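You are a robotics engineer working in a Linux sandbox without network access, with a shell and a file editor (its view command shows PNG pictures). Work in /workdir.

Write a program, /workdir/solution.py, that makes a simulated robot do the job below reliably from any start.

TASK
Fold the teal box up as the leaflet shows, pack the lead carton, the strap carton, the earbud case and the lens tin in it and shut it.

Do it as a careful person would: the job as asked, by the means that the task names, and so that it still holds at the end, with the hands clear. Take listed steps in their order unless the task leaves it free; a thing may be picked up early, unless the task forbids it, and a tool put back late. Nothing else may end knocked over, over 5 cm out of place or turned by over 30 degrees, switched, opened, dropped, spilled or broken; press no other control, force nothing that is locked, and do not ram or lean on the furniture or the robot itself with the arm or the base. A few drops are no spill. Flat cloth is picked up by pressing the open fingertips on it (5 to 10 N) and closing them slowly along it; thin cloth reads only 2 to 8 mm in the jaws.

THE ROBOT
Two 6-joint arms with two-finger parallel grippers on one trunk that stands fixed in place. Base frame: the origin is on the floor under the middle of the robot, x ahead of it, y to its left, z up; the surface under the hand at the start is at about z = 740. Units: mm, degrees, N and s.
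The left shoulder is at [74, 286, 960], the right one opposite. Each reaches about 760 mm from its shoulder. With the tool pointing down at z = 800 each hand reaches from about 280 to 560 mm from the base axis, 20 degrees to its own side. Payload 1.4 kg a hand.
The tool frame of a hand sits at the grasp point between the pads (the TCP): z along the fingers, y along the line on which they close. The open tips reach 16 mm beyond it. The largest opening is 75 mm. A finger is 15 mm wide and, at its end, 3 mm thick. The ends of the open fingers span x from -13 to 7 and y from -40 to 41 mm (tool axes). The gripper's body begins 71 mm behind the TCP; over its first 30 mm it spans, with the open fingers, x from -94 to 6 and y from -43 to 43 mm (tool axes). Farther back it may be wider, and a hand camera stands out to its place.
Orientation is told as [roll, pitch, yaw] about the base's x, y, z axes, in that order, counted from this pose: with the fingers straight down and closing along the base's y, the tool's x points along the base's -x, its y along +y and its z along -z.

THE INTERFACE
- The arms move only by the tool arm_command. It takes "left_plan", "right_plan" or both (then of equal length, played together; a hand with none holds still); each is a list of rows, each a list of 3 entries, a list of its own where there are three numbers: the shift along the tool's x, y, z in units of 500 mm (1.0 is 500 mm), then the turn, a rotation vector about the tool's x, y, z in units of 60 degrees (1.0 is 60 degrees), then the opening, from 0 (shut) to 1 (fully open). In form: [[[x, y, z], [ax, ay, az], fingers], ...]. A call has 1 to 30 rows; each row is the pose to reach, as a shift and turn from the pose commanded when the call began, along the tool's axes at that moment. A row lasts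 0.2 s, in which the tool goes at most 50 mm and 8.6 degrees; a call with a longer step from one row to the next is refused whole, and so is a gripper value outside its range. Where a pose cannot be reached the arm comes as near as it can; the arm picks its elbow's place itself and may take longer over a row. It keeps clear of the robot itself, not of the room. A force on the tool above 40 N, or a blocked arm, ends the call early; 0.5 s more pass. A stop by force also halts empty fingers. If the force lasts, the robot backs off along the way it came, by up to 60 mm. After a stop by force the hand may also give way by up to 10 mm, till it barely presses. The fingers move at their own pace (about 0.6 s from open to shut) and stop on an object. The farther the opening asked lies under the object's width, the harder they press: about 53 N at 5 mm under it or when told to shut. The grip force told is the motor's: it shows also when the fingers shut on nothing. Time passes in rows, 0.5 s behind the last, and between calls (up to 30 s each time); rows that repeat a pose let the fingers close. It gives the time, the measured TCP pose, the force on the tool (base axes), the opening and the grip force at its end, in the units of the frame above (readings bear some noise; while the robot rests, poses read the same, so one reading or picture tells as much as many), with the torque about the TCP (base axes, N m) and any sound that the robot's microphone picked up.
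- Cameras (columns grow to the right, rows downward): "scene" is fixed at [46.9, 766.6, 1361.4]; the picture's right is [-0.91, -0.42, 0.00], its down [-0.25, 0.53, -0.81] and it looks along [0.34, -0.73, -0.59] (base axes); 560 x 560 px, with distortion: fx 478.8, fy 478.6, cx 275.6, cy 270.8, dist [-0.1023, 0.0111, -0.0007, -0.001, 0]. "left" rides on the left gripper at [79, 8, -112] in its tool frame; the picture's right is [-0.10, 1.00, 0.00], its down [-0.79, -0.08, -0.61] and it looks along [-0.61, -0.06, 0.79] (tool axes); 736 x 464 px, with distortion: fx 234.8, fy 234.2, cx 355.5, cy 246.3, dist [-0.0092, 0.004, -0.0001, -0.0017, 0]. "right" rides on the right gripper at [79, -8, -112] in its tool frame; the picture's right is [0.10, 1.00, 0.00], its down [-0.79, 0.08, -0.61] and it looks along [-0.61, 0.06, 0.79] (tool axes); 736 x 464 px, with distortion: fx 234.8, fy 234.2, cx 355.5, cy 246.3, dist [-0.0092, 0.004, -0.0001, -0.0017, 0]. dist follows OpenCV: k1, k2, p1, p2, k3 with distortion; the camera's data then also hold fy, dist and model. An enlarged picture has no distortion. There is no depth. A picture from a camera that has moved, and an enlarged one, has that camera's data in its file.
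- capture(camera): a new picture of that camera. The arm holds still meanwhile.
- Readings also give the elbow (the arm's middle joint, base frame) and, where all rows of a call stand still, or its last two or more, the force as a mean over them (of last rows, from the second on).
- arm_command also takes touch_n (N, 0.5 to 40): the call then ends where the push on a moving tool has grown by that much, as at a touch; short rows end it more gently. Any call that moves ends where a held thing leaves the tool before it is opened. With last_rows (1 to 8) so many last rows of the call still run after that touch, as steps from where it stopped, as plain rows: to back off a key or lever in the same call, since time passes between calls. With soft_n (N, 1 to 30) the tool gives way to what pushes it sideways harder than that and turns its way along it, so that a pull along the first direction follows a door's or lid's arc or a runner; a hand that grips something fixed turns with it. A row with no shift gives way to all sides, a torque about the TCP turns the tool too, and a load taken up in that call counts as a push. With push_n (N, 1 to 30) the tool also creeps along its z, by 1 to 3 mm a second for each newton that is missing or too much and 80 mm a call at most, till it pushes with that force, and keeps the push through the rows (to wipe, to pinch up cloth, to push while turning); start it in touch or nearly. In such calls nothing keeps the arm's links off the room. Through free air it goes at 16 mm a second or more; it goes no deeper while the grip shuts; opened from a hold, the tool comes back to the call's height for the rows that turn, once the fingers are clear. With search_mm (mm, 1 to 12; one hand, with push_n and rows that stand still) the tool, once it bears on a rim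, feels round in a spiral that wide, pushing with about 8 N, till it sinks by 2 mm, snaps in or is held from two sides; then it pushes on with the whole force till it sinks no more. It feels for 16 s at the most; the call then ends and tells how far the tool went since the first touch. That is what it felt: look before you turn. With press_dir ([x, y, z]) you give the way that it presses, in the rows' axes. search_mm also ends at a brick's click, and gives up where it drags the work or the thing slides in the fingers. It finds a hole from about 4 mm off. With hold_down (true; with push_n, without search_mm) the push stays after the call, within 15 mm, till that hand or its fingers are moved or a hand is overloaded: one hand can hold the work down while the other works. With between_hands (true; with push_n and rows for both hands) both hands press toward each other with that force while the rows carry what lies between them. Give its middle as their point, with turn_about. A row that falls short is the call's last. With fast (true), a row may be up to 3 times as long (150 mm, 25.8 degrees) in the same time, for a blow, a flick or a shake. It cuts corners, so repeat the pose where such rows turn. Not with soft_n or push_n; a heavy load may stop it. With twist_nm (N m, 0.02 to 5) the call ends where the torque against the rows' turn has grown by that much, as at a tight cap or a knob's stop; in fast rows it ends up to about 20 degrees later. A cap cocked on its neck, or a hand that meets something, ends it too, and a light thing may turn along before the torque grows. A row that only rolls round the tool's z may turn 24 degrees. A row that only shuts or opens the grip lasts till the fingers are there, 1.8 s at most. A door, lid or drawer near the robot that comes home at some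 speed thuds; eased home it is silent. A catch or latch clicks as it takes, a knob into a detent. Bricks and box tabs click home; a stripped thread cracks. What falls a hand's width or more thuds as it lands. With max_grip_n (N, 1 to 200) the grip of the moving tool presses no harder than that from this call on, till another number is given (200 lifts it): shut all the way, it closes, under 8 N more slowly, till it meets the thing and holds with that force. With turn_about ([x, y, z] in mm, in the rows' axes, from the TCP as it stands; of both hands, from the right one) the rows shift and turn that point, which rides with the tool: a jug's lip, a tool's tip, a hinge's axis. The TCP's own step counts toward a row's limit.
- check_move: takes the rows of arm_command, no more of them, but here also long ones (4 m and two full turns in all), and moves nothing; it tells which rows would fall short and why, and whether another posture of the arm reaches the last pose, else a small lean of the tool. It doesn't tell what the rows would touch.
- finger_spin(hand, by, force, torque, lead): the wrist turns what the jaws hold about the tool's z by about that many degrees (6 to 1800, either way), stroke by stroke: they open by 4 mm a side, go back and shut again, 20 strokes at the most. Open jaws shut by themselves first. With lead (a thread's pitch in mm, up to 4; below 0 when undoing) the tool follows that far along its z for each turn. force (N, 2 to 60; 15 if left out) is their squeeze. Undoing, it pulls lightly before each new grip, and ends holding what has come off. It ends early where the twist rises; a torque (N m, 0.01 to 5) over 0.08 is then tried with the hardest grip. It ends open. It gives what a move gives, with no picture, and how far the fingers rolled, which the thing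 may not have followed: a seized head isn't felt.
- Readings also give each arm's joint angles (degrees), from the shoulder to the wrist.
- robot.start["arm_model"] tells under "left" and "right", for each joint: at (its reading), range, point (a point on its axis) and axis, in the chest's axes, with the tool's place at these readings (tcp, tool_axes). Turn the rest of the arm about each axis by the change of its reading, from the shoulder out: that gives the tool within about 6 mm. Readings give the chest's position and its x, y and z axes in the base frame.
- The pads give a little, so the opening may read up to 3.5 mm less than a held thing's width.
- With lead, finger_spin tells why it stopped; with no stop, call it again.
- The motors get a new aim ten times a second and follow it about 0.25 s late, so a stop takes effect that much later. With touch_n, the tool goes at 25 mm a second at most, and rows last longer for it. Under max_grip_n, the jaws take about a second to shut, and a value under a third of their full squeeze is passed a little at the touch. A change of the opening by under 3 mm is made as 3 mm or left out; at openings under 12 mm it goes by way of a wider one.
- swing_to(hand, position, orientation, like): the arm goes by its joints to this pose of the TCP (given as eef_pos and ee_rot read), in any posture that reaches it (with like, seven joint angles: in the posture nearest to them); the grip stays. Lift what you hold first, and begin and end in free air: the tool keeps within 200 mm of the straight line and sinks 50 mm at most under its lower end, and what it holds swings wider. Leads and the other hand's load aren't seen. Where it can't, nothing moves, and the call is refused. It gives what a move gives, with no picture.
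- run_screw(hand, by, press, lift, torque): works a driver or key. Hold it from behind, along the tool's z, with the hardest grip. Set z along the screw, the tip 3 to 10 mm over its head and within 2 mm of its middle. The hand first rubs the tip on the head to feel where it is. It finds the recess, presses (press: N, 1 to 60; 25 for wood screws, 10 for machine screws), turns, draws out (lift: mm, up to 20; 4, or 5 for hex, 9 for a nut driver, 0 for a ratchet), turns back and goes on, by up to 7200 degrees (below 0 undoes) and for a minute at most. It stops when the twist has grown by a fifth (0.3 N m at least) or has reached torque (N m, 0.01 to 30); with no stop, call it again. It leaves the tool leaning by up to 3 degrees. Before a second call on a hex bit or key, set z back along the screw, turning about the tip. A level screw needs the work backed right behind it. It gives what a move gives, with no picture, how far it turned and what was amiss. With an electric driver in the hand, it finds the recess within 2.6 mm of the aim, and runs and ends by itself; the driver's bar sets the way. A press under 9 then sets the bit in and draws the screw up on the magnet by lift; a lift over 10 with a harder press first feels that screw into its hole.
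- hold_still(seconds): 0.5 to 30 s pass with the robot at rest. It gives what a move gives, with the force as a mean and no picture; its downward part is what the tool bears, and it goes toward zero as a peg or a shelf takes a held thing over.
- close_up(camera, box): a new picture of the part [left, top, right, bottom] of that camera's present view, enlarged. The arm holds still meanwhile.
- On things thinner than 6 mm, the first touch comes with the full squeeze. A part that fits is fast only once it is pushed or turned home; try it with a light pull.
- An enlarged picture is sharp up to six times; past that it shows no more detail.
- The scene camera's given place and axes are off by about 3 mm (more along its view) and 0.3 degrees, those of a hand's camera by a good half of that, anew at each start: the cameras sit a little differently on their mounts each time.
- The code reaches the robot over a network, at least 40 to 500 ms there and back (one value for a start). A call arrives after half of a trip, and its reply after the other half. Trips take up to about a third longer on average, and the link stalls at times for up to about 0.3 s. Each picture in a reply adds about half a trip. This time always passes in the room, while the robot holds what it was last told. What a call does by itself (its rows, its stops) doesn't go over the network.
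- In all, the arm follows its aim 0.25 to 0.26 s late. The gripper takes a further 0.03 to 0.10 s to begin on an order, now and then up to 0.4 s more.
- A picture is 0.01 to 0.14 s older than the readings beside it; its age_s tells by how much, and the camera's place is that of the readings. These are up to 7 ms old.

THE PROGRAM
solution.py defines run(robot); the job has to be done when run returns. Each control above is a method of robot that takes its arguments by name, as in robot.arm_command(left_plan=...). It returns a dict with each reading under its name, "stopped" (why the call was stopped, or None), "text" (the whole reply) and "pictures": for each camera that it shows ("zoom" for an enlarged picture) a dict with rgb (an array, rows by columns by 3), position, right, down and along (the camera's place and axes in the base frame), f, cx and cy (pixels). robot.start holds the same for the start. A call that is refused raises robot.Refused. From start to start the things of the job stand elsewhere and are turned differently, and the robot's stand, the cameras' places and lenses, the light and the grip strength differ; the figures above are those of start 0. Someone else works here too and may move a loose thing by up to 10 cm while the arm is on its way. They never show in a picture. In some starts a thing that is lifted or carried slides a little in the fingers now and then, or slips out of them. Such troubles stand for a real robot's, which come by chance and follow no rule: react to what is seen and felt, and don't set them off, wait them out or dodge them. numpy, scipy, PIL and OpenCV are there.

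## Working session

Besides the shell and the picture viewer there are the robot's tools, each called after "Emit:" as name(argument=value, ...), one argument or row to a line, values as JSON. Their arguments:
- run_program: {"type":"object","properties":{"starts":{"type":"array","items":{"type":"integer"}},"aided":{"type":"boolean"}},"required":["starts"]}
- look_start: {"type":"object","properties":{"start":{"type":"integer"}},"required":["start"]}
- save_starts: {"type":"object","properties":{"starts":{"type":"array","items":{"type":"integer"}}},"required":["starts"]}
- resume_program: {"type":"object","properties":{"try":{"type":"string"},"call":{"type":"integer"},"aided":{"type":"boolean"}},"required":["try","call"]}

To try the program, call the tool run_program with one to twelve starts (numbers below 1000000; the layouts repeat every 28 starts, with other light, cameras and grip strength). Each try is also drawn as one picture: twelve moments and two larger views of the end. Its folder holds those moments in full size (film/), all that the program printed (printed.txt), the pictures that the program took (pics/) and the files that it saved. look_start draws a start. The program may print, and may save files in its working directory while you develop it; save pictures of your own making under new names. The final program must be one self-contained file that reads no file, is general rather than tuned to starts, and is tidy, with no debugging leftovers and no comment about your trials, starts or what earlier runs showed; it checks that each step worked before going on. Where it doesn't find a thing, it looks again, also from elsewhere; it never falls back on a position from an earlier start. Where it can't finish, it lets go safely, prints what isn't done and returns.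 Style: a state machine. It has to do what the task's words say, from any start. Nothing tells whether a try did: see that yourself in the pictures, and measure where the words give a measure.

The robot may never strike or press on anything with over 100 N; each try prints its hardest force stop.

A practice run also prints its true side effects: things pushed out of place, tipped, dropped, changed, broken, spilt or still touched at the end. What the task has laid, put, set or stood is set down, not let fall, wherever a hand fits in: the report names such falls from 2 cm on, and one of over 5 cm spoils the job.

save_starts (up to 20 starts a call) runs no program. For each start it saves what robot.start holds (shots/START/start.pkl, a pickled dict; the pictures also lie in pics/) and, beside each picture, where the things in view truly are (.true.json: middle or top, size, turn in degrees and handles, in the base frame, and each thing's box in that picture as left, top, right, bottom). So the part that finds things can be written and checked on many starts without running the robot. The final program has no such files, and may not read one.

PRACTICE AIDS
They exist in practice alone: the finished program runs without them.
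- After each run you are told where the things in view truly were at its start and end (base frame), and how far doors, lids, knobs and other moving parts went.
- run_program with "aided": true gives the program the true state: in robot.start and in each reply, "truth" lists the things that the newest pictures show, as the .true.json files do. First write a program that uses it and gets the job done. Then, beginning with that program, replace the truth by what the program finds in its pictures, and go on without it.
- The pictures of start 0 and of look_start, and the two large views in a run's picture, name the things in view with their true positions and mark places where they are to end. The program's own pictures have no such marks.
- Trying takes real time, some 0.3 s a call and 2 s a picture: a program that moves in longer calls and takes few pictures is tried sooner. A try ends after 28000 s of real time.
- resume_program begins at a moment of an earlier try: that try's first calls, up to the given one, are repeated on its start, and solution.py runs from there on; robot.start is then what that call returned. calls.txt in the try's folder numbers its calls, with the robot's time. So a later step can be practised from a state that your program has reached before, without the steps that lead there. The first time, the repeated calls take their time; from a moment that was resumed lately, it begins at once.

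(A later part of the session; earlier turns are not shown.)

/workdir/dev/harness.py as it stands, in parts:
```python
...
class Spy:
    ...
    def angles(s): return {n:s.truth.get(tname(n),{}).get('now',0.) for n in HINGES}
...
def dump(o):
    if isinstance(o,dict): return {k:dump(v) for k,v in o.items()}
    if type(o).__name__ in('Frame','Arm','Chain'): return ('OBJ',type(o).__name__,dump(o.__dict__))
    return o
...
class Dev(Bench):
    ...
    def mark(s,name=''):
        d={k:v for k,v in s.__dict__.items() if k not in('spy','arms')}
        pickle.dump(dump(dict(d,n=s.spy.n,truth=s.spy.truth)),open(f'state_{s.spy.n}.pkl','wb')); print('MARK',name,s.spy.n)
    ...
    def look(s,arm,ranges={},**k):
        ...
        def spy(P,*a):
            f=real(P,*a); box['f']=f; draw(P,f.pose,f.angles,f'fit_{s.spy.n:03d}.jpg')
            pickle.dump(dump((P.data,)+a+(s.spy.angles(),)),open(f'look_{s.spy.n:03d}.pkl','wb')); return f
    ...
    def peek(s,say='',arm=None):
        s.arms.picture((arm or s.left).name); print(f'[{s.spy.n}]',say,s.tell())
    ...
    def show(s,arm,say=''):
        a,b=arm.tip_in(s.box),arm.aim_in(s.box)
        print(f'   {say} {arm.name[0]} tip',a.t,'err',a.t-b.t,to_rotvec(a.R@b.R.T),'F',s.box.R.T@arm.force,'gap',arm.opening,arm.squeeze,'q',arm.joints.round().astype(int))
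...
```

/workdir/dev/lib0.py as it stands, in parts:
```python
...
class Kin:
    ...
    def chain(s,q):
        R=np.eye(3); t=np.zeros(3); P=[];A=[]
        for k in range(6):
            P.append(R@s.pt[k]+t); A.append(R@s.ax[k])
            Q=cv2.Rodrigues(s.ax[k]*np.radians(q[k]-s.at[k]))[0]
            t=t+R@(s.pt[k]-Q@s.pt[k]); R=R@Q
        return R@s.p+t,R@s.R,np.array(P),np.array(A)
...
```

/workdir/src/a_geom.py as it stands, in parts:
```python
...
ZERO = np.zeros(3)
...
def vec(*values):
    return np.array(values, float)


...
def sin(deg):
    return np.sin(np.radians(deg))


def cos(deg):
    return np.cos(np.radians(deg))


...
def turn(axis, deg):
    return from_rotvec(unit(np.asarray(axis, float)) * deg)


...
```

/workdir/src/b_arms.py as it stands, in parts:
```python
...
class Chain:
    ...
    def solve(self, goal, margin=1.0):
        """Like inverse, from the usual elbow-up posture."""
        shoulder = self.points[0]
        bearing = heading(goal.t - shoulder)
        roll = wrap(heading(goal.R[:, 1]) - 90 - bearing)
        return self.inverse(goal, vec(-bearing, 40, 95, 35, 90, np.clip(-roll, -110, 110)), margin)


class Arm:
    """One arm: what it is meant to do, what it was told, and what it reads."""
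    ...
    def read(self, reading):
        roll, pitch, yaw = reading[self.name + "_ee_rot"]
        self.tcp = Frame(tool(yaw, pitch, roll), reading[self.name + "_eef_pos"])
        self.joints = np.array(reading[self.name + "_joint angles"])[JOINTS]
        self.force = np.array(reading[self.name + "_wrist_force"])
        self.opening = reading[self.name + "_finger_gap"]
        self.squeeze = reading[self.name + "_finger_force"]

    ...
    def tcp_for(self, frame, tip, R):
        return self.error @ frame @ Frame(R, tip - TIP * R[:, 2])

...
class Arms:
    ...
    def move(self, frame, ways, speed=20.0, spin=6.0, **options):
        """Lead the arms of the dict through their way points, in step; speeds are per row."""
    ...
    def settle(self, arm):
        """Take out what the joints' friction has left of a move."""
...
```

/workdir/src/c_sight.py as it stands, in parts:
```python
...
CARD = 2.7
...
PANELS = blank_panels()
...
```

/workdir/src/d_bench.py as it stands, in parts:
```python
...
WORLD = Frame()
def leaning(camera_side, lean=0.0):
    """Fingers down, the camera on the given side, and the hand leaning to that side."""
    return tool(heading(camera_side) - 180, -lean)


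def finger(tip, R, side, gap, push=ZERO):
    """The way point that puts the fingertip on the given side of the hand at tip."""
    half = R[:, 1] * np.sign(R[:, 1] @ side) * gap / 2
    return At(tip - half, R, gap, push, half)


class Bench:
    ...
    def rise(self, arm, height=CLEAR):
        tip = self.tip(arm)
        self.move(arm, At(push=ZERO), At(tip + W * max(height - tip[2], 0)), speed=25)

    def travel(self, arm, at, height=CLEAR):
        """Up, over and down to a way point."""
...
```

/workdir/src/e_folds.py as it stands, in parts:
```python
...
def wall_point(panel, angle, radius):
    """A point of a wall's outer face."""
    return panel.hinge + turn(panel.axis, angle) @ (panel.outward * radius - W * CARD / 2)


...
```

```bash
cd /workdir; cat dev/harness.py dev/mk.py dev/e17.py dev/load.py dev/sheet.py
```

```text
import pickle,io
np.set_printoptions(precision=1,suppress=True,linewidth=160)
TN={'front':'front wall','top':'wall top','inner':'inner wall','back':'back wall','flap':'lid flap','left wing':'left lid wing','right wing':'right lid wing'}
def tname(n): return 'teal box '+TN.get(n,n)
def short(n): return ''.join(w[0] for w in n.split()).upper() if ' ' in n else n
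def fmt(a,lim=1.5): return ' '.join(f'{short(k)}={v:.0f}' for k,v in a.items() if abs(v)>lim)
class Spy:
    """counts calls and keeps the truth"""
    def __init__(s,robot,n=0):
        s.robot=robot; s.start=robot.start; s.Refused=robot.Refused; s.n=n; s.truth={}; s.note(robot.start)
    def note(s,r):
        if r.get('truth'):
            s.fresh={t['name']:t for t in r['truth']}; s.truth.update(s.fresh)
    def __getattr__(s,k):
        def f(**a):
            r=getattr(s.robot,k)(**a); s.n+=1; s.last=r; s.note(r); s.log(k,a,r); return r
        return f
    def log(s,k,a,r):
        if k!='arm_command': return
        with open('log.txt','a') as f:
            for h in HANDS:
                if h+'_plan' in a: f.write(f"{s.n} {h[0]} n={len(a[h+'_plan'])} p={r[h+'_eef_pos']} r={r[h+'_ee_rot']} F={r[h+'_wrist_force']} g={r[h+'_finger_gap']},{r[h+'_finger_force']} {r['stopped'] or ''} {[l for l in r['text'].splitlines() if 'sound' in l or 'heard' in l] or ''}\n")
    def angles(s): return {n:s.truth.get(tname(n),{}).get('now',0.) for n in HINGES}
    def seen(s): return {n:s.fresh[tname(n)]['now'] for n in HINGES if tname(n) in s.fresh}
    def pose(s):
        b=s.truth['teal box']; return Frame.on_table(*b['centre'][:2],b['yaw'])
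def dump(o):
    if isinstance(o,dict): return {k:dump(v) for k,v in o.items()}
    if type(o).__name__ in('Frame','Arm','Chain'): return ('OBJ',type(o).__name__,dump(o.__dict__))
    return o
def undump(o):
    if isinstance(o,dict): return {k:undump(v) for k,v in o.items()}
    if isinstance(o,tuple) and len(o)==3 and isinstance(o[0],str) and o[0]=='OBJ':
        c=globals()[o[1]]; x=c.__new__(c); x.__dict__.update(undump(o[2])); return x
    return o
def draw(picture,pose,angles,name=None):
    im=cv2.resize(((picture.rgb[...,::-1]/255.)**.8*255).astype(np.uint8),None,fx=2,fy=2,interpolation=cv2.INTER_CUBIC)
    rim=visible_rim(picture,panel_frames(pose,angles)); o=find_edges(picture,rim,2)
    for p,d in zip(rim.pixels,o): cv2.circle(im,tuple(np.round((p*2+.5)*8).astype(int)),12,(0,255,255) if abs(d)<1.2 else (0,0,255),-1,cv2.LINE_AA,3)
    if name: cv2.imwrite(name,im)
    return im
def note(*a): print('    ',*[np.round(x,1) if not isinstance(x,str) else x for x in a])
class Dev(Bench):
    def __init__(s,robot):
        if STATE:
            d=undump(pickle.loads(STATE)); spy=Spy(robot,d.pop('n')); spy.truth={**d.pop('truth'),**spy.truth}
            s.arms=Arms.__new__(Arms); s.arms.robot=spy; s.__dict__.update(d); s.arms.left,s.arms.right=s.left,s.right
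        else:
            spy=Spy(robot); Bench.__init__(s,spy); s.box=spy.pose() if spy.truth else None; s.scene={k:v for k,v in robot.start['pictures']['scene'].items() if k!='rgb'}
        s.spy=spy; global DEV; DEV=s
    def mark(s,name=''):
        d={k:v for k,v in s.__dict__.items() if k not in('spy','arms')}
        pickle.dump(dump(dict(d,n=s.spy.n,truth=s.spy.truth)),open(f'state_{s.spy.n}.pkl','wb')); print('MARK',name,s.spy.n)
    def tell(s):
        b=s.spy.truth.get('teal box')
        return f"{fmt(s.spy.seen())} {np.array(b['centre']).astype(int)} {b['yaw']} {b.get('tilt') or ''}" if b else ''
    def look(s,arm,ranges={},**k):
        global measure_box
        real=measure_box; box={}
        def spy(P,*a):
            f=real(P,*a); box['f']=f; draw(P,f.pose,f.angles,f'fit_{s.spy.n:03d}.jpg')
            pickle.dump(dump((P.data,)+a+(s.spy.angles(),)),open(f'look_{s.spy.n:03d}.pkl','wb')); return f
        measure_box=spy
        try: return Bench.look(s,arm,ranges,**k)
        finally:
            measure_box=real; f=box.get('f')
            if f and (ranges or VERBOSE or f.share<.55): print(f'[{s.spy.n}] {arm.name[0]} {f.matched} {f.share:.2f}',fmt({n:f.angles[n] for n in ranges},-1),'| true',s.tell())
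    def peek(s,say='',arm=None):
        s.arms.picture((arm or s.left).name); print(f'[{s.spy.n}]',say,s.tell())
    def zoom(s,say='',p=(0,0,30),size=380):
        P=Picture(dict(s.scene,rgb=np.zeros((560,560,3),np.uint8))); q=s.box(vec(*p)); c=P.project(q[None])[0]
        h=max(47,size/2*P.focal[0]/P.camera.inverse()(q)[2]); c=np.clip(c,h,560-h)
        s.arms.picture('scene',[c[0]-h,c[1]-h,c[0]+h,c[1]+h]); print(f'[{s.spy.n}]',say,s.tell())
    def show(s,arm,say=''):
        a,b=arm.tip_in(s.box),arm.aim_in(s.box)
        print(f'   {say} {arm.name[0]} tip',a.t,'err',a.t-b.t,to_rotvec(a.R@b.R.T),'F',s.box.R.T@arm.force,'gap',arm.opening,arm.squeeze,'q',arm.joints.round().astype(int))
VERBOSE=False
_init=Picture.__init__
def _keep(s,data): _init(s,data); s.data=data
Picture.__init__=_keep
import sys,glob
st=None
if len(sys.argv)>2:
    st=open(glob.glob(f'runs/{int(sys.argv[2]):03d}_*/state_{sys.argv[3]}.pkl')[0],'rb').read()
src=''.join(open(f).read() for f in sorted(glob.glob('src/[a-y]_*.py')))+f'STATE={st!r}\n'+open('dev/harness.py').read()+open(f'dev/{sys.argv[1]}.py').read()
open('solution.py','w').write(src)
def side(G,name,goal=None):
    L,R=G.left,G.right; p=PANELS[name]; sd=G.own_side(L)
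    pinch_up(G,L,name,(sd@p.axis)*25,sd); G.look(L,{name:(0,40)}); G.mark()
    F=[]
    def holding():
        if not F: F.append(G.hold(R,-sd*48-p.outward*15))
        return F[0]
    push_wall(G,name,48,holding); G.look(L,{name:(0,60)})
    lean=push_wall(G,name,88,holding); G.peek('pushed')
    G.against(L,[gripped_wall(G,name,88,lean)]*2,R,F[0]); G.peek('gripped'); G.show(L); G.park(R); G.mark()
    if goal is not None:
        at=gripped_wall(G,name,88,lean,force=2); G.box=goal; G.move(L,at,speed=12)
    G.move(L,*[gripped_wall(G,name,a,lean,force=3) for a in (90,100,110)],spin=4); G.peek('twisted'); G.show(L)
    G.move(L,gripped_wall(G,name,92,lean),gripped_wall(G,name,92,lean,30),spin=4); G.rise(L,100); G.angles[name]=90; G.box_touched=True; G.look(L,{name:(40,110)}); G.mark()
def run(robot):
    G=Dev(robot); G.park(G.right)
    side(G,'left side',Frame.on_table(400,110,0))
    side(G,'right side')
import glob,pickle,json,sys
for f in sorted(glob.glob('/workdir/src/[a-y]_*.py')): exec(compile(open(f).read(),f,'exec'))
STATE=None
exec(compile(open('/workdir/dev/harness.py').read(),'harness','exec'))
import sys,glob,cv2,numpy as np
d=glob.glob(f'runs/{int(sys.argv[1]):03d}_*')[0]
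kind=sys.argv[2] if len(sys.argv)>2 else 'zoom'
fs=sorted(f for f in glob.glob(d+'/pics/*.png') if any(k in f.split('/')[-1] for k in kind.split(',')) and not f.split('/')[-1].startswith('000'))
if len(sys.argv)>3: fs=eval('fs['+sys.argv[3]+']') if ':' in sys.argv[3] else [fs[int(i)] for i in sys.argv[3].split(',')]
H=int(sys.argv[4]) if len(sys.argv)>4 else 380
ims=[]
for f in fs:
    im=cv2.imread(f); im=cv2.resize(im,(int(im.shape[1]*H/im.shape[0]),H),interpolation=cv2.INTER_AREA); im=((im/255.)**.8*255).astype(np.uint8)
    cv2.putText(im,f.split('/')[-1][:-4],(4,16),0,.55,(0,255,255),2); ims.append(im)
rows=[[]]
for im in ims:
    if sum(i.shape[1] for i in rows[-1])+im.shape[1]>1560: rows.append([])
    rows[-1].append(im)
rows=[np.hstack(r) for r in rows]; W=max(r.shape[1] for r in rows)
cv2.imwrite('tmp/a.png',np.vstack([np.pad(r,((0,0),(0,W-r.shape[1]),(0,0))) for r in rows]))
```

View /workdir/start0/pics/000_scene.png

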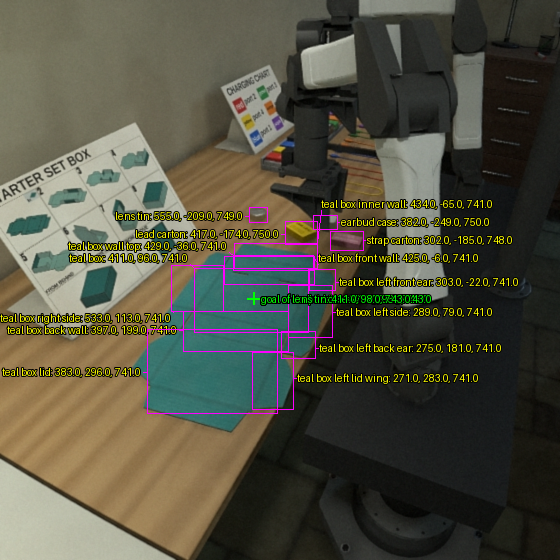

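```bash
cd /workdir; python3 - <<'E'
import re
s=open('dev/harness.py').read()
s=s.replace("pickle.dump(dump((P.data,)+a+(s.spy.angles(),)),open(f'look_{s.spy.n:03d}.pkl','wb')); return f","pickle.dump(dump(dict(data=P.data,pose=a[0],angles=a[1],ranges=a[2],truth=s.spy.angles())),open(f'look_{s.spy.n:03d}.pkl','wb')); return f")
open('dev/harness.py','w').write(s)
E
python3 dev/mk.py e17; ls tmp | head -50; ls runs | tail -5
```

```text
a.png
b.jpg
blank.png
sc0.png
sc12.png
sc24.png
033_start26
034_start26
035_start5
036_start5
037_start26
```

Emit:
run_program(
  starts=[26],
  aided=true,
)

```text
start 26: the program crashed; ended at 66 s after 39 calls; force stops 0; side effects: order box left side is still touched; picture: runs/038_start26/film.png
truly, at the start (base frame, mm): teal box middle [451.0, 101.0, 741.0], turned 1.0 degrees; lead carton middle [348.0, -240.0, 750.0], turned 31.0 degrees; teal box inside top [451.0, 102.0, 743.0], turned 1.0 degrees; strap carton middle [307.0, -84.0, 748.0], turned 18.0 degrees; earbud case middle [502.0, -375.0, 750.0], turned 60.0 degrees; lens tin middle [497.0, -198.0, 749.0], turned 52.0 degrees; teal box left front ear middle [331.0, -5.0, 741.0], turned to -0.0 degrees (shut 90.0, open 0.0); teal box left side middle [328.0, 98.0, 741.0], turned to 0.0 degrees (shut 90.0, open 0.0); teal box front wall middle [454.0, -3.0, 741.0], turned to -0.0 degrees (shut 90.0, open 0.0); teal box left back ear middle [326.0, 200.0, 741.0], turned to 0.0 degrees (shut 90.0, open 0.0); teal box wall top middle [455.0, -32.0, 741.0], turned to -0.0 degrees (shut 90.0, open 0.0); teal box inner wall middle [455.0, -62.0, 741.0], turned to -0.0 degrees (shut 90.0, open 0.0); teal box back wall middle [449.0, 204.0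, 741.0], turned to -0.0 degrees (shut 90.0, open 0.0); yellow lead middle [337.0, -535.0, 742.0]; small yellow plug middle [457.0, -511.0, 744.0], turned -90.0 degrees; teal box left lid wing middle [334.0, 302.0, 741.0], turned to 0.0 degrees (shut 90.0, open 0.0)
truly, at the end (base frame, mm): teal box middle [477.0, 101.0, 742.0], turned 1.0 degrees; lead carton middle [348.0, -240.0, 750.0], turned 31.0 degrees; teal box inside top [477.0, 103.0, 744.0], turned 1.0 degrees; strap carton middle [307.0, -84.0, 748.0], turned 18.0 degrees; earbud case middle [502.0, -375.0, 750.0], turned 60.0 degrees; lens tin middle [497.0, -198.0, 749.0], turned 52.0 degrees; teal box left side middle [360.0, 99.0, 759.0], turned to 38.9 degrees (shut 90.0, open 0.0); teal box left back ear middle [358.0, 201.0, 758.0], turned to 0.2 degrees (shut 90.0, open 0.0); teal box front wall middle [480.0, -2.0, 743.0], turned to 0.4 degrees (shut 90.0, open 0.0); teal box wall top middle [480.0, -32.0, 743.0], turned to -0.1 degrees (shut 90.0, open 0.0); teal box left front ear middle [362.0, -4.0, 759.0], turned to 0.1 degrees (shut 90.0, open 0.0); teal box inner wall middle [481.0, -61.0, 744.0], turned to -0.0 degrees (shut 90.0, open 0.0); teal box back wall middle [475.0, 204.0, 741.0], turned to 0.4 degrees (shut 90.0, open 0.0); teal box right front ear middle [603.0, 1.0, 742.0], turned to -0.7 degrees (shut 90.0, open 0.0); teal box right side middle [600.0, 104.0, 742.0], turned to 0.1 degrees (shut 90.0, open 0.0); teal box left lid wing middle [361.0, 303.0, 742.0], turned to 0.0 degrees (shut 90.0, open 0.0)
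truly, parts that move: teal box left front ear turns from 90 (shut) to 0 (open) degrees: -0 at the start, -0 to 0.1 on the way, 0.1 at the end; teal box left side turns from 90 (shut) to 0 (open) degrees: 0 at the start, 0 to 39.2 on the way, 38.9 at the end; teal box front wall turns from 90 (shut) to 0 (open) degrees: -0 at the start, -0 to 0.4 on the way, 0.4 at the end; teal box left back ear turns from 90 (shut) to 0 (open) degrees: 0 at the start, 0 to 0.2 on the way, 0.2 at the end; teal box wall top turns from 90 (shut) to 0 (open) degrees: -0 at the start, -0.1 to -0 on the way, -0.1 at the end; teal box inner wall turns from 90 (shut) to 0 (open) degrees: -0 at the start, -0 to -0 on the way, -0 at the end; teal box back wall turns from 90 (shut) to 0 (open) degrees: -0 at the start, -0 to 0.4 on the way, 0.4 at the end; teal box left lid wing turns from 90 (shut) to 0 (open) degrees: 0 at the start, 0 to 0 on the way, 0 at the end
     squeeze 13.9 8.4 [ 0.7  1.2 23.3]
     rolled 3.1 5.4 [-0.3 -1.2 25.5]
[16] l 206 0.84 LS=15 | true LS=13 [449 101 741] 1.0 
MARK  16
     pushed [-2.8 -1.2 -1. ] [-6.7 -0.6 -2.4] 3.0
[29] l 128 0.64 LS=15 | true LS=13 [449 101 741] 1.0 
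     pushed [-31.6   1.   -0.3] [-12.8   0.6   2.4] 4.6
[36] pushed LS=37 [450 101 741] 1.0 
[38] gripped LS=39 [454 100 741] -1.0 
    l tip [-123.3   46.8   32.8] err [-25.7   4.8   3.5] [ 1.   4.8 -1. ] F [-1.1 -0.8  6. ] gap 5.0 56.7 q [ 28  23 124  30  75 -60]
Traceback (most recent call last):
  File "solution.py", line 858, in run
    side(G,'left side',Frame.on_table(400,110,0))
    ~~~~^^^^^^^^^^^^^^^^^^^^^^^^^^^^^^^^^^^^^^^^^
  File "solution.py", line 851, in side
    G.against(L,[gripped_wall(G,name,88,lean)]*2,R,F[0]); G.peek('gripped'); G.show(L); G.park(R); G.mark()
                                                                                        ~~~~~~^^^
  File "solution.py", line 632, in park
    self.rise(arm)
    ~~~~~~~~~^^^^^
  File "solution.py", line 618, in rise
    self.move(arm, At(push=ZERO), At(tip + W * max(height - tip[2], 0)), speed=25)
    ~~~~~~~~~^^^^^^^^^^^^^^^^^^^^^^^^^^^^^^^^^^^^^^^^^^^^^^^^^^^^^^^^^^^^^^^^^^^^^
  File "solution.py", line 611, in move
    self.arms.move(self.box, {arm: way}, **options)
    ~~~~~~~~~~~~~~^^^^^^^^^^^^^^^^^^^^^^^^^^^^^^^^^
  File "solution.py", line 258, in move
    self.play({arm: arm.along(frame, own, counts) for arm, own in stations.items()}, **options)
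    ~~~~~~~~~^^^^^^^^^^^^^^^^^^^^^^^^^^^^^^^^^^^^^^^^^^^^^^^^^^^^^^^^^^^^^^^^^^^^^^^^^^^^^^^^^^
  File "solution.py", line 289, in play
    raise Trouble(f"a move ended early: {reply['stopped'] or why[0]}")
<run_path>.Trouble: a move ended early: right hand out of reach, approached as far as the arm can: row 8 (row 8: the arm would meet the other arm; short by 16.0 mm and 0.0 degrees)
```

```bash
cd /workdir; cat runs/038_start26/log.txt | cut -c1-150 | tail -32; ls runs/038_start26/pics; python3 dev/sheet.py 38 left
```

```text
5 l n=3 p=[325.6, 130.6, 766.2] r=[0.9, 0.5, -89.0] F=[-0.5, -0.6, 0.8] g=75.0,0.0  
6 l n=2 p=[331.3, 125.8, 766.1] r=[2.0, -0.6, -88.9] F=[-2.0, 1.9, 0.8] g=75.0,0.0  
7 l n=3 p=[325.6, 128.1, 756.5] r=[0.6, -0.2, -88.9] F=[0.7, -1.2, 9.4] g=75.0,0.1  
8 l n=1 p=[325.6, 128.1, 756.4] r=[0.6, -0.2, -88.9] F=[1.3, -0.9, 10.5] g=75.0,0.1  
9 l n=4 p=[328.7, 127.8, 756.7] r=[1.3, 0.0, -88.8] F=[-1.3, 1.2, 8.4] g=67.5,0.0  
10 l n=3 p=[327.2, 127.2, 756.0] r=[0.4, -0.3, -89.1] F=[2.2, -0.9, 17.7] g=67.2,0.0  
11 l n=2 p=[326.6, 127.4, 755.5] r=[0.2, -0.3, -89.1] F=[3.1, 0.2, 23.8] g=67.2,0.1  
12 l n=5 p=[326.2, 127.2, 755.5] r=[0.1, -0.3, -89.1] F=[0.7, 1.2, 23.3] g=65.8,8.4  
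13 l n=15 p=[338.5, 126.1, 770.7] r=[-29.1, -0.3, -88.6] F=[-0.3, -1.2, 25.5] g=55.0,5.4  
14 l n=8 p=[324.1, 126.7, 771.7] r=[-18.9, 0.1, -87.7] F=[1.5, -1.7, 3.1] g=74.8,0.1  
15 l n=3 p=[329.6, 127.5, 825.9] r=[-1.5, -0.4, -88.3] F=[2.7, -1.1, 0.3] g=75.0,0.0  
17 l n=5 p=[308.6, 148.4, 827.6] r=[-1.5, -16.0, -88.4] F=[1.7, -1.5, -0.5] g=36.0,0.0  
18 l n=1 p=[304.1, 150.8, 809.3] r=[-2.3, -15.6, -88.2] F=[0.0, -0.3, 0.6] g=36.0,0.1  
20 r n=13 p=[463.1, 4.0, 873.9] r=[-0.1, -22.2, 90.5] F=[-6.1, -3.7, -1.2] g=50.0,0.0  
22 r n=6 p=[463.5, 54.0, 779.6] r=[-0.6, -24.2, 91.5] F=[-4.8, -3.5, 0.7] g=50.0,0.0  
23 r n=3 p=[465.6, 56.6, 771.3] r=[-1.1, -24.8, 91.6] F=[0.5, 0.4, 1.5] g=50.0,0.0  
24 r n=3 p=[459.9, 52.9, 760.1] r=[0.0, -23.9, 91.2] F=[0.7, 0.4, 14.3] g=50.0,0.2  
25 r n=1 p=[459.4, 52.1, 758.9] r=[0.3, -23.6, 91.1] F=[-1.4, -1.9, 19.2] g=50.0,0.0  
26 l n=6 p=[301.2, 149.2, 760.3] r=[-2.5, -15.7, -87.6] F=[-0.9, 1.5, 4.2] g=36.0,0.1  
27 l n=11 p=[327.1, 146.4, 782.5] r=[-2.3, -16.0, -87.7] F=[-6.7, -0.6, -2.4] g=36.5,3.0  
27 r n=11 p=[457.3, 52.6, 758.7] r=[0.9, -23.6, 91.0] F=[0.1, -0.9, 19.3] g=50.0,0.1  
28 l n=7 p=[309.2, 148.7, 765.2] r=[-1.6, -15.9, -87.8] F=[2.7, -0.5, -1.2] g=36.0,0.0  
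28 r n=7 p=[459.6, 51.9, 758.7] r=[0.4, -23.6, 91.0] F=[2.3, 1.2, 19.7] g=50.0,0.0  
30 l n=4 p=[316.2, 144.9, 828.6] r=[0.0, -16.8, -88.2] F=[-0.7, -0.4, -1.2] g=36.0,0.1  
31 l n=1 p=[307.1, 146.5, 826.6] r=[-1.5, -16.0, -88.5] F=[2.6, -0.4, -0.7] g=36.0,0.1  
32 l n=1 p=[303.9, 148.4, 807.1] r=[-2.5, -15.4, -88.3] F=[0.1, 1.3, -0.2] g=36.0,0.0  
34 l n=6 p=[303.1, 148.0, 759.9] r=[-2.2, -15.5, -88.1] F=[-0.3, 0.0, 4.3] g=36.0,0.1  
35 l n=26 p=[332.5, 147.3, 784.0] r=[-8.1, -15.8, -86.4] F=[-12.8, 0.6, 2.4] g=36.8,4.6  
35 r n=26 p=[457.9, 52.6, 758.8] r=[0.9, -23.6, 90.6] F=[1.2, -1.6, 19.2] g=50.0,0.0  
37 l n=3 p=[321.7, 150.6, 787.5] r=[-4.5, -15.0, -88.6] F=[-1.1, -0.8, 6.0] g=5.0,56.7  
37 r n=3 p=[461.0, 51.3, 759.0] r=[0.3, -23.4, 90.4] F=[2.3, 0.8, 20.2] g=49.8,0.1  
39 r n=10 p=[465.4, 52.2, 820.1] r=[-0.9, -24.7, 90.9] F=[0.2, -0.7, -1.3] g=50.0,0.1  
000_left.json
000_left.png
000_right.json
000_right.png
000_scene.json
000_scene.png
005_left.json
005_left.png
020_left.json
020_left.png
023_left.json
023_left.png
026_right.json
026_right.png
036_left.json
036_left.png
040_left.json
040_left.png
045_left.json
045_left.png
047_left.json
047_left.png
```

View /workdir/tmp/a.png

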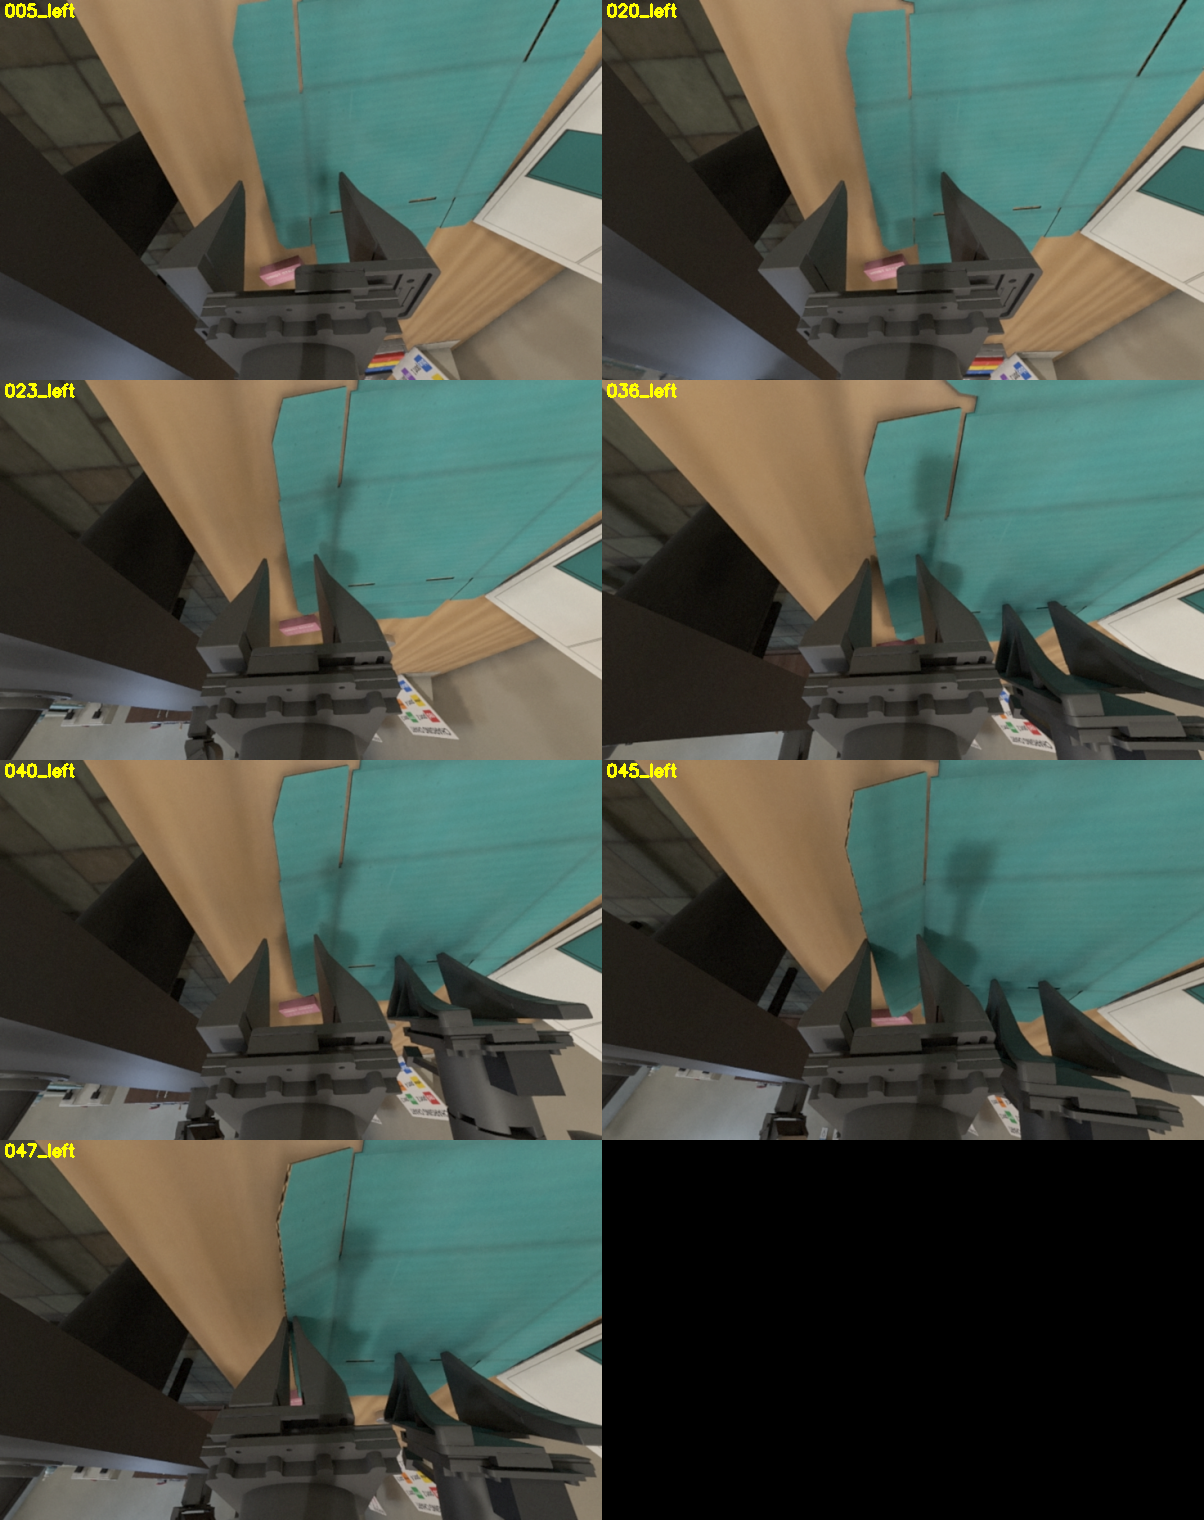

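```bash
cd /workdir; cat > dev/e18.py <<'E'
def take(G,arm,name,along,sd,lean,phi=0,step=True):
    p=PANELS[name]; a0=G.angles[name]; out=p.outward
    R=turn(p.axis,-phi)@leaning(sd,lean)
    down=turn(p.axis,-phi)@-W
    def edge(a): return wall_point(p,a,p.length)+p.axis*along
    low=6*sin(lean)
    d=(edge(a0)[2]-low-0.5)/cos(phi)
    def at(a,gap=None,back=0,up=0,force=0):
        g=d*cos(a+phi)/sin(a+phi)+CARD/sin(a+phi) if gap is None else gap
        return finger(edge(a)+down*d+out*back+W*up,R,out,g,-W*force)._replace(lever=ZERO)
    w=min(75,p.length*cos(a0)+14)
    G.travel(arm,at(a0,w,5,60)); G.look(arm)
    G.move(arm,at(a0,w,5,12)); G.arms.settle(arm); G.move(arm,at(a0,w,5,0,3),speed=4); G.show(arm,'down'); G.peek(f'd={d:.1f}')
    g0=p.length*cos(a0)
    G.move(arm,at(a0,g0,0,0,3),at(a0,g0,0,0,3)); G.peek('touch')
    for g in np.arange(g0-6,11,-6):
        a=max(a0,np.degrees(np.arctan2(d,g)+np.arcsin(CARD/np.hypot(d,g)))-phi)
        G.move(arm,at(a,g,force=3),at(a,g,force=3),speed=4); G.peek(f'g={g:.0f} want {a:.0f} {arm.opening} {arm.squeeze} {arm.force}')
    G.move(arm,at(70-phi,0,force=3),at(90-phi,0,force=3),speed=4); G.peek(f'shut {arm.opening} {arm.squeeze} {arm.force}'); G.show(arm)
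    G.move(arm,at(90-phi,0),at(80-phi,30),at(60,50),speed=4); G.rise(arm,80); G.box_touched=True; G.angles[name]=50; G.look(arm,{name:(0,90)})
def run(robot):
    G=Dev(robot); take(G,G.left,'left side',-25*(PANELS['left side'].axis@-V),V,0); G.mark()
E
python3 dev/mk.py e18 38 16
```

```text
(no output)
```

Emit:
resume_program(
  try="038_start26",
  call=16,
  aided=true,
)

```text
start 26: the program ran to its end; ended at 57 s after 27 calls; force stops 0; side effects: none; picture: runs/039_start26/film.png
truly, at the start (base frame, mm): teal box middle [451.0, 101.0, 741.0], turned 1.0 degrees; lead carton middle [348.0, -240.0, 750.0], turned 31.0 degrees; teal box inside top [451.0, 102.0, 743.0], turned 1.0 degrees; strap carton middle [307.0, -84.0, 748.0], turned 18.0 degrees; earbud case middle [502.0, -375.0, 750.0], turned 60.0 degrees; lens tin middle [497.0, -198.0, 749.0], turned 52.0 degrees; teal box left front ear middle [331.0, -5.0, 741.0], turned to -0.0 degrees (shut 90.0, open 0.0); teal box left side middle [328.0, 98.0, 741.0], turned to 0.0 degrees (shut 90.0, open 0.0); teal box front wall middle [454.0, -3.0, 741.0], turned to -0.0 degrees (shut 90.0, open 0.0); teal box left back ear middle [326.0, 200.0, 741.0], turned to 0.0 degrees (shut 90.0, open 0.0); teal box wall top middle [455.0, -32.0, 741.0], turned to -0.0 degrees (shut 90.0, open 0.0); teal box inner wall middle [455.0, -62.0, 741.0], turned to -0.0 degrees (shut 90.0, open 0.0); teal box back wall middle [449.0, 204.0, 741.0], turned to -0.0 degrees (shut 90.0, open 0.0); yellow lead middle [337.0, -535.0, 742.0]; small yellow plug middle [457.0, -511.0, 744.0], turned -90.0 degrees; teal box left lid wing middle [334.0, 302.0, 741.0], turned to 0.0 degrees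 (shut 90.0, open 0.0)
truly, at the end (base frame, mm): teal box middle [453.0, 102.0, 741.0], turned 1.0 degrees; lead carton middle [348.0, -240.0, 750.0], turned 31.0 degrees; teal box inside top [453.0, 103.0, 743.0], turned 1.0 degrees; strap carton middle [307.0, -84.0, 748.0], turned 18.0 degrees; earbud case middle [502.0, -375.0, 750.0], turned 60.0 degrees; lens tin middle [497.0, -198.0, 749.0], turned 52.0 degrees; teal box left side middle [330.0, 99.0, 747.0], turned to 11.3 degrees (shut 90.0, open 0.0); teal box left back ear middle [328.0, 202.0, 747.0], turned to 0.2 degrees (shut 90.0, open 0.0); teal box left front ear middle [332.0, -3.0, 747.0], turned to 0.1 degrees (shut 90.0, open 0.0); teal box back wall middle [451.0, 205.0, 742.0], turned to 0.0 degrees (shut 90.0, open 0.0); teal box front wall middle [455.0, -2.0, 742.0], turned to 0.3 degrees (shut 90.0, open 0.0); teal box left lid wing middle [337.0, 304.0, 742.0], turned to 0.0 degrees (shut 90.0, open 0.0); teal box wall top middle [455.0, -31.0, 742.0], turned to -0.1 degrees (shut 90.0, open 0.0); teal box lid middle [449.0, 303.0, 742.0], turned to -0.0 degrees (shut 90.0, open 0.0); teal box inner wall middle [456.0, -61.0, 742.0], turned to -0.0 degrees (shut 90.0, open 0.0); teal box right side middle [576.0, 104.0, 742.0], turned to 0.1 degrees (shut 90.0, open 0.0)
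truly, parts that move: teal box left front ear turns from 90 (shut) to 0 (open) degrees: -0 at the start, -0 to 0.1 on the way, 0.1 at the end; teal box left side turns from 90 (shut) to 0 (open) degrees: 0 at the start, 0 to 32.6 on the way, 11.3 at the end; teal box front wall turns from 90 (shut) to 0 (open) degrees: -0 at the start, -0 to 0.4 on the way, 0.3 at the end; teal box left back ear turns from 90 (shut) to 0 (open) degrees: 0 at the start, 0 to 0.2 on the way, 0.2 at the end; teal box wall top turns from 90 (shut) to 0 (open) degrees: -0 at the start, -0.1 to -0 on the way, -0.1 at the end; teal box inner wall turns from 90 (shut) to 0 (open) degrees: -0 at the start, -0 to -0 on the way, -0 at the end; teal box back wall turns from 90 (shut) to 0 (open) degrees: -0 at the start, -0 to 0.3 on the way, 0 at the end; teal box left lid wing turns from 90 (shut) to 0 (open) degrees: 0 at the start, 0 to 0 on the way, 0 at the end
   down l tip [-121.7   26.1    2.1] err [-1.7  1.1  1.6] [ 0.3 -0.2  0.4] F [-0.5 -0.4  6.7] gap 64.0 0.0 q [ 40  34 115  32  90 -49]
[24] d=12.9 LS=13 [449 101 741] 1.0 
[26] touch LS=13 [449 101 741] 1.0 
[28] g=44 want 20 44.8 1.9 [ 2.3 -3.2  1.3] LS=16 [450 101 741] 1.0 
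[30] g=38 want 23 38.8 0.7 [ 2.8 -0.3  0.2] LS=12 [451 101 741] 1.0 
[32] g=32 want 26 31.8 0.1 [ 2.  -1.7 -1.1] LS=14 [452 101 741] 1.0 
[34] g=26 want 32 25.8 0.0 [ 2.1 -1.3 -2. ] LS=11 [452 102 741] 1.0 
[36] g=20 want 39 20.0 0.1 [ 0.2  0.2 -2.4] LS=11 [453 102 741] 1.0 
[38] g=14 want 51 14.0 0.0 [-0.5 -0.6 -1.1] LS=11 [453 102 741] 1.0 
[40] shut 0.0 43.3 [-3.2  1.6  1.4] LS=11 [453 102 741] 1.0 
    l tip [-98.3  25.6  36. ] err [-0.3  0.6 -4.3] [ 0.6  0.2 -0.1] F [-3.2  1.6  1.4] gap 0.0 43.3 q [ 37  33 107  41  90 -52]
[43] l 204 0.82 LS=14 | true LS=11 [453 102 741] 1.0 
MARK  43
```

```bash
cd /workdir; sed -i 's/force=3/force=FF/g; s/0,0,3)/0,0,FF)/g' dev/e18.py; sed -i '1i FF=14' dev/e18.py; sed -i 's/a0=G.angles\[name\]/a0=G.angles[name]-2/' dev/e18.py; python3 dev/mk.py e18 38 16
```

```text
(no output)
```

Emit:
resume_program(
  try="038_start26",
  call=16,
  aided=true,
)

```text
start 26: the program ran to its end; ended at 58 s after 27 calls; force stops 0; side effects: none; picture: runs/040_start26/film.png
truly, at the start (base frame, mm): teal box middle [451.0, 101.0, 741.0], turned 1.0 degrees; lead carton middle [348.0, -240.0, 750.0], turned 31.0 degrees; teal box inside top [451.0, 102.0, 743.0], turned 1.0 degrees; strap carton middle [307.0, -84.0, 748.0], turned 18.0 degrees; earbud case middle [502.0, -375.0, 750.0], turned 60.0 degrees; lens tin middle [497.0, -198.0, 749.0], turned 52.0 degrees; teal box left front ear middle [331.0, -5.0, 741.0], turned to -0.0 degrees (shut 90.0, open 0.0); teal box left side middle [328.0, 98.0, 741.0], turned to 0.0 degrees (shut 90.0, open 0.0); teal box front wall middle [454.0, -3.0, 741.0], turned to -0.0 degrees (shut 90.0, open 0.0); teal box left back ear middle [326.0, 200.0, 741.0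], turned to 0.0 degrees (shut 90.0, open 0.0); teal box wall top middle [455.0, -32.0, 741.0], turned to -0.0 degrees (shut 90.0, open 0.0); teal box inner wall middle [455.0, -62.0, 741.0], turned to -0.0 degrees (shut 90.0, open 0.0); teal box back wall middle [449.0, 204.0, 741.0], turned to -0.0 degrees (shut 90.0, open 0.0); yellow lead middle [337.0, -535.0, 742.0]; small yellow plug middle [457.0, -511.0, 744.0], turned -90.0 degrees; teal box left lid wing middle [334.0, 302.0, 741.0], turned to 0.0 degrees (shut 90.0, open 0.0)
truly, at the end (base frame, mm): teal box middle [462.0, 99.0, 742.0], turned -1.0 degrees; lead carton middle [348.0, -240.0, 750.0], turned 31.0 degrees; teal box inside top [462.0, 100.0, 743.0], turned -1.0 degrees; strap carton middle [307.0, -84.0, 748.0], turned 18.0 degrees; earbud case middle [502.0, -375.0, 750.0], turned 60.0 degrees; lens tin middle [497.0, -198.0, 749.0], turned 52.0 degrees; teal box left side middle [347.0, 101.0, 760.0], turned to 44.9 degrees (shut 90.0, open 0.0); teal box left back ear middle [349.0, 203.0, 760.0], turned to 0.2 degrees (shut 90.0, open 0.0); teal box left front ear middle [345.0, -2.0, 760.0], turned to 0.1 degrees (shut 90.0, open 0.0); teal box back wall middle [464.0, 202.0, 742.0], turned to -0.0 degrees (shut 90.0, open 0.0); teal box front wall middle [460.0, -4.0, 742.0], turned to 0.4 degrees (shut 90.0, open 0.0); teal box left lid wing middle [353.0, 305.0, 742.0], turned to 0.0 degrees (shut 90.0, open 0.0); teal box wall top middle [460.0, -34.0, 742.0], turned to -0.1 degrees (shut 90.0, open 0.0); teal box lid middle [465.0, 300.0, 741.0], turned to 0.0 degrees (shut 90.0, open 0.0); teal box inner wall middle [460.0, -64.0, 742.0], turned to -0.0 degrees (shut 90.0,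 open 0.0); teal box right side middle [585.0, 97.0, 742.0], turned to 0.1 degrees (shut 90.0, open 0.0)
truly, parts that move: teal box left front ear turns from 90 (shut) to 0 (open) degrees: -0 at the start, -0 to 0.1 on the way, 0.1 at the end; teal box left side turns from 90 (shut) to 0 (open) degrees: 0 at the start, 0 to 87.8 on the way, 44.9 at the end; teal box front wall turns from 90 (shut) to 0 (open) degrees: -0 at the start, -0 to 0.6 on the way, 0.4 at the end; teal box left back ear turns from 90 (shut) to 0 (open) degrees: 0 at the start, 0 to 0.2 on the way, 0.2 at the end; teal box wall top turns from 90 (shut) to 0 (open) degrees: -0 at the start, -0.1 to -0 on the way, -0.1 at the end; teal box inner wall turns from 90 (shut) to 0 (open) degrees: -0 at the start, -0 to -0 on the way, -0 at the end; teal box back wall turns from 90 (shut) to 0 (open) degrees: -0 at the start, -0 to 0.1 on the way, -0 at the end; teal box left lid wing turns from 90 (shut) to 0 (open) degrees: 0 at the start, 0 to 0 on the way, 0 at the end
   down l tip [-122.3   26.8    2.1] err [-2.1  1.8  1.6] [ 0.4 -0.3  0.3] F [-1.2 -0.4  6.5] gap 65.0 0.1 q [ 40  34 115  32  90 -49]
[24] d=11.2 LS=13 [449 101 741] 1.0 
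[26] touch LS=13 [448 101 741] 1.0 
[28] g=45 want 17 45.8 9.4 [ 1.1 -0.5 10.6] LS=15 [449 101 741] 1.0 
[30] g=39 want 20 40.2 8.4 [ 2.1 -0.6  7.9] LS=17 [450 101 741] 2.0 
[32] g=33 want 23 33.8 8.2 [ 1.  -0.3  6.6] LS=20 [451 101 741] 2.0 
[34] g=27 want 28 28.5 12.2 [0.4 0.2 6.1] LS=24 [451 101 741] 2.0 
[36] g=21 want 35 23.5 16.4 [-1.2  0.2  4.4] LS=28 [451 101 741] 2.0 
[38] g=15 want 46 15.5 12.4 [-1.6  0.4  5.3] LS=40 [451 101 741] 2.0 
[40] shut 2.0 56.7 [-3.   2.  13.3] LS=88 [450  99 741] 1.0 
    l tip [-94.2  25.6  42.3] err [3.7 0.6 0.2] [ 0.7 -1.2 -0.1] F [-3.   2.  13.3] gap 2.0 56.7 q [ 37  32 107  42  91 -51]
[43] l 180 0.70 LS=46 | true LS=45 [462  99 742] -1.0 
MARK  43
```

```bash
cd /workdir; cat > dev/t8.py <<'E'
exec(open('dev/load.py').read())
st=pickle.load(open('shots/26/start.pkl','rb'))
L,R=Arm('left',st),Arm('right',st)
def ik(arm,tip,Rm):
    q,m=arm.chain.solve(arm.tcp_for(WORLD,vec(*tip)+W*740,Rm),3)
    return (str(q.round().astype(int)) if m<1 else f'X{m:.0f} {q.round().astype(int)}')
print('flap, left; lean toward +y positive')
for cam,nm in((U,'cam+x'),(-U,'cam-x')):
  for pl in (0,15):
    for tip,lean in(((400,345,0),55),((400,420,0),55),((400,345,0),0),((400,107,215),0),((400,107,200),-30),((400,170,190),-50),((400,170,180),-70),((400,170,170),-90)):
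        Rm=turn(U,-lean)@turn(V,-pl)@leaning(cam)
        print(nm,pl,tip,lean,ik(L,tip,Rm))
print('front, right; lean toward -y positive')
for cam,nm in((U,'cam+x'),(-U,'cam-x')):
  for pl in (0,15):
    for tip,lean in(((400,-80,0),55),((400,-20,0),-30),((400,-20,30),-20),((400,35,85),0),((400,45,85),-20),((400,50,75),-40)):
        Rm=turn(U,lean)@turn(V,-pl)@leaning(cam)
        print(nm,pl,tip,lean,ik(R,tip,Rm))
E
python3 dev/t8.py
```

```text
flap, left; lean toward +y positive
cam+x 0 (400, 345, 0) 55 X387 [ -29   41  112   61   46 -115]
cam+x 0 (400, 420, 0) 55 X424 [ -37   50   94   78   52 -115]
cam+x 0 (400, 345, 0) 0 X249 [  -5   24  134   22   90 -115]
cam+x 0 (400, 107, 215) 0 X333 [ 28   8  99  74  90 115]
cam+x 0 (400, 107, 200) -30 X382 [ 44  32  75  85 124 115]
cam+x 0 (400, 170, 190) -50 X394 [ 45  43  75  85 143 115]
cam+x 0 (400, 170, 180) -70 X419 [ 51  86  25  85 169 115]
cam+x 0 (400, 170, 170) -90 X437 [ 51 101  21  85 175 115]
cam+x 15 (400, 345, 0) 55 X354 [ -32   36  130   33   37 -115]
cam+x 15 (400, 420, 0) 55 X402 [ -41   41  114   55   42 -115]
cam+x 15 (400, 345, 0) 0 X251 [  -5   22  150   -7   89 -115]
cam+x 15 (400, 107, 215) 0 X343 [ 32  -4 116  55  98 115]
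cam+x 15 (400, 107, 200) -30 X380 [ 43  12  99  78 121 115]
cam+x 15 (400, 170, 190) -50 X390 [ 42  20  99  85 139 115]
cam+x 15 (400, 170, 180) -70 X422 [ 50  54  79  85 161 115]
cam+x 15 (400, 170, 170) -90 X434 [ 52 104  18  85 175 115]
cam-x 0 (400, 345, 0) 55 [-27  69  71  73  43 -41]
cam-x 0 (400, 420, 0) 55 X51 [-35  83  42  85  48 -51]
cam-x 0 (400, 345, 0) 0 [ -7  41 103  36  90  -7]
cam-x 0 (400, 107, 215) 0 X5 [27 38 57 85 90 27]
cam-x 0 (400, 107, 200) -30 X200 [ 37  57  26  84 114  40]
cam-x 0 (400, 170, 190) -50 X176 [ 35  64  19  85 129  46]
cam-x 0 (400, 170, 180) -70 X314 [ 39  66  25  81 139  65]
cam-x 0 (400, 170, 170) -90 X297 [ 40  79  13  85 146  80]
cam-x 15 (400, 345, 0) 55 [-31  57  94  47  36 -32]
cam-x 15 (400, 420, 0) 55 [-39  67  72  69  39 -45]
cam-x 15 (400, 345, 0) 0 [ -8  30 122  13  88  -7]
cam-x 15 (400, 107, 215) 0 [30 22 80 65 97 29]
cam-x 15 (400, 107, 200) -30 X24 [ 41  43  55  85 122  39]
cam-x 15 (400, 170, 190) -50 X51 [ 39  47  62  85 137  43]
cam-x 15 (400, 170, 180) -70 X288 [ 43  67  25  85 148  60]
cam-x 15 (400, 170, 170) -90 X359 [ 44  84   5  85 154  89]
front, right; lean toward -y positive
cam+x 0 (400, -80, 0) 55 X146 [  14   41  135  -16   38 -115]
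cam+x 0 (400, -20, 0) -30 X34 [  51   70   54   81  108 -115]
cam+x 0 (400, -20, 30) -20 X50 [  49   56   70   69  103 -115]
cam+x 0 (400, 35, 85) 0 X58 [  49   44   76   60   90 -115]
cam+x 0 (400, 45, 85) -20 X111 [  54   74   18   85  100 -115]
cam+x 0 (400, 50, 75) -40 X129 [  57   82   11   85  110 -115]
cam+x 15 (400, -80, 0) 55 X76 [  19   47  147  -56   49 -115]
cam+x 15 (400, -20, 0) -30 X33 [  55   60   76   60  119 -115]
cam+x 15 (400, -20, 30) -20 X45 [  53   48   89   50  114 -115]
cam+x 15 (400, 35, 85) 0 X45 [  53   37   92   42  102 -115]
cam+x 15 (400, 45, 85) -20 X28 [  58   56   61   72  113 -115]
cam+x 15 (400, 50, 75) -40 X130 [  61   76   29   82  122 -115]
cam-x 0 (400, -80, 0) 55 [ 10  52 107   7  36  18]
cam-x 0 (400, -20, 0) -30 X62 [ 44  79  33  85 111  47]
cam-x 0 (400, -20, 30) -20 X38 [ 42  80  22  85 105  43]
cam-x 0 (400, 35, 85) 0 [41 64 39 77 90 41]
cam-x 0 (400, 45, 85) -20 X85 [ 47  71  27  77 104  48]
cam-x 0 (400, 50, 75) -40 X139 [ 50  75  25  77 114  58]
cam-x 15 (400, -80, 0) 55 [ 11  46 127 -30  43  35]
cam-x 15 (400, -20, 0) -30 [ 48  74  44  75 121  48]
cam-x 15 (400, -20, 30) -20 [ 46  58  63  62 115  44]
cam-x 15 (400, 35, 85) 0 [ 45  47  69  53 101  44]
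cam-x 15 (400, 45, 85) -20 X29 [ 51  81   5  85 114  49]
cam-x 15 (400, 50, 75) -40 X99 [ 54  86   5  85 125  57]
```

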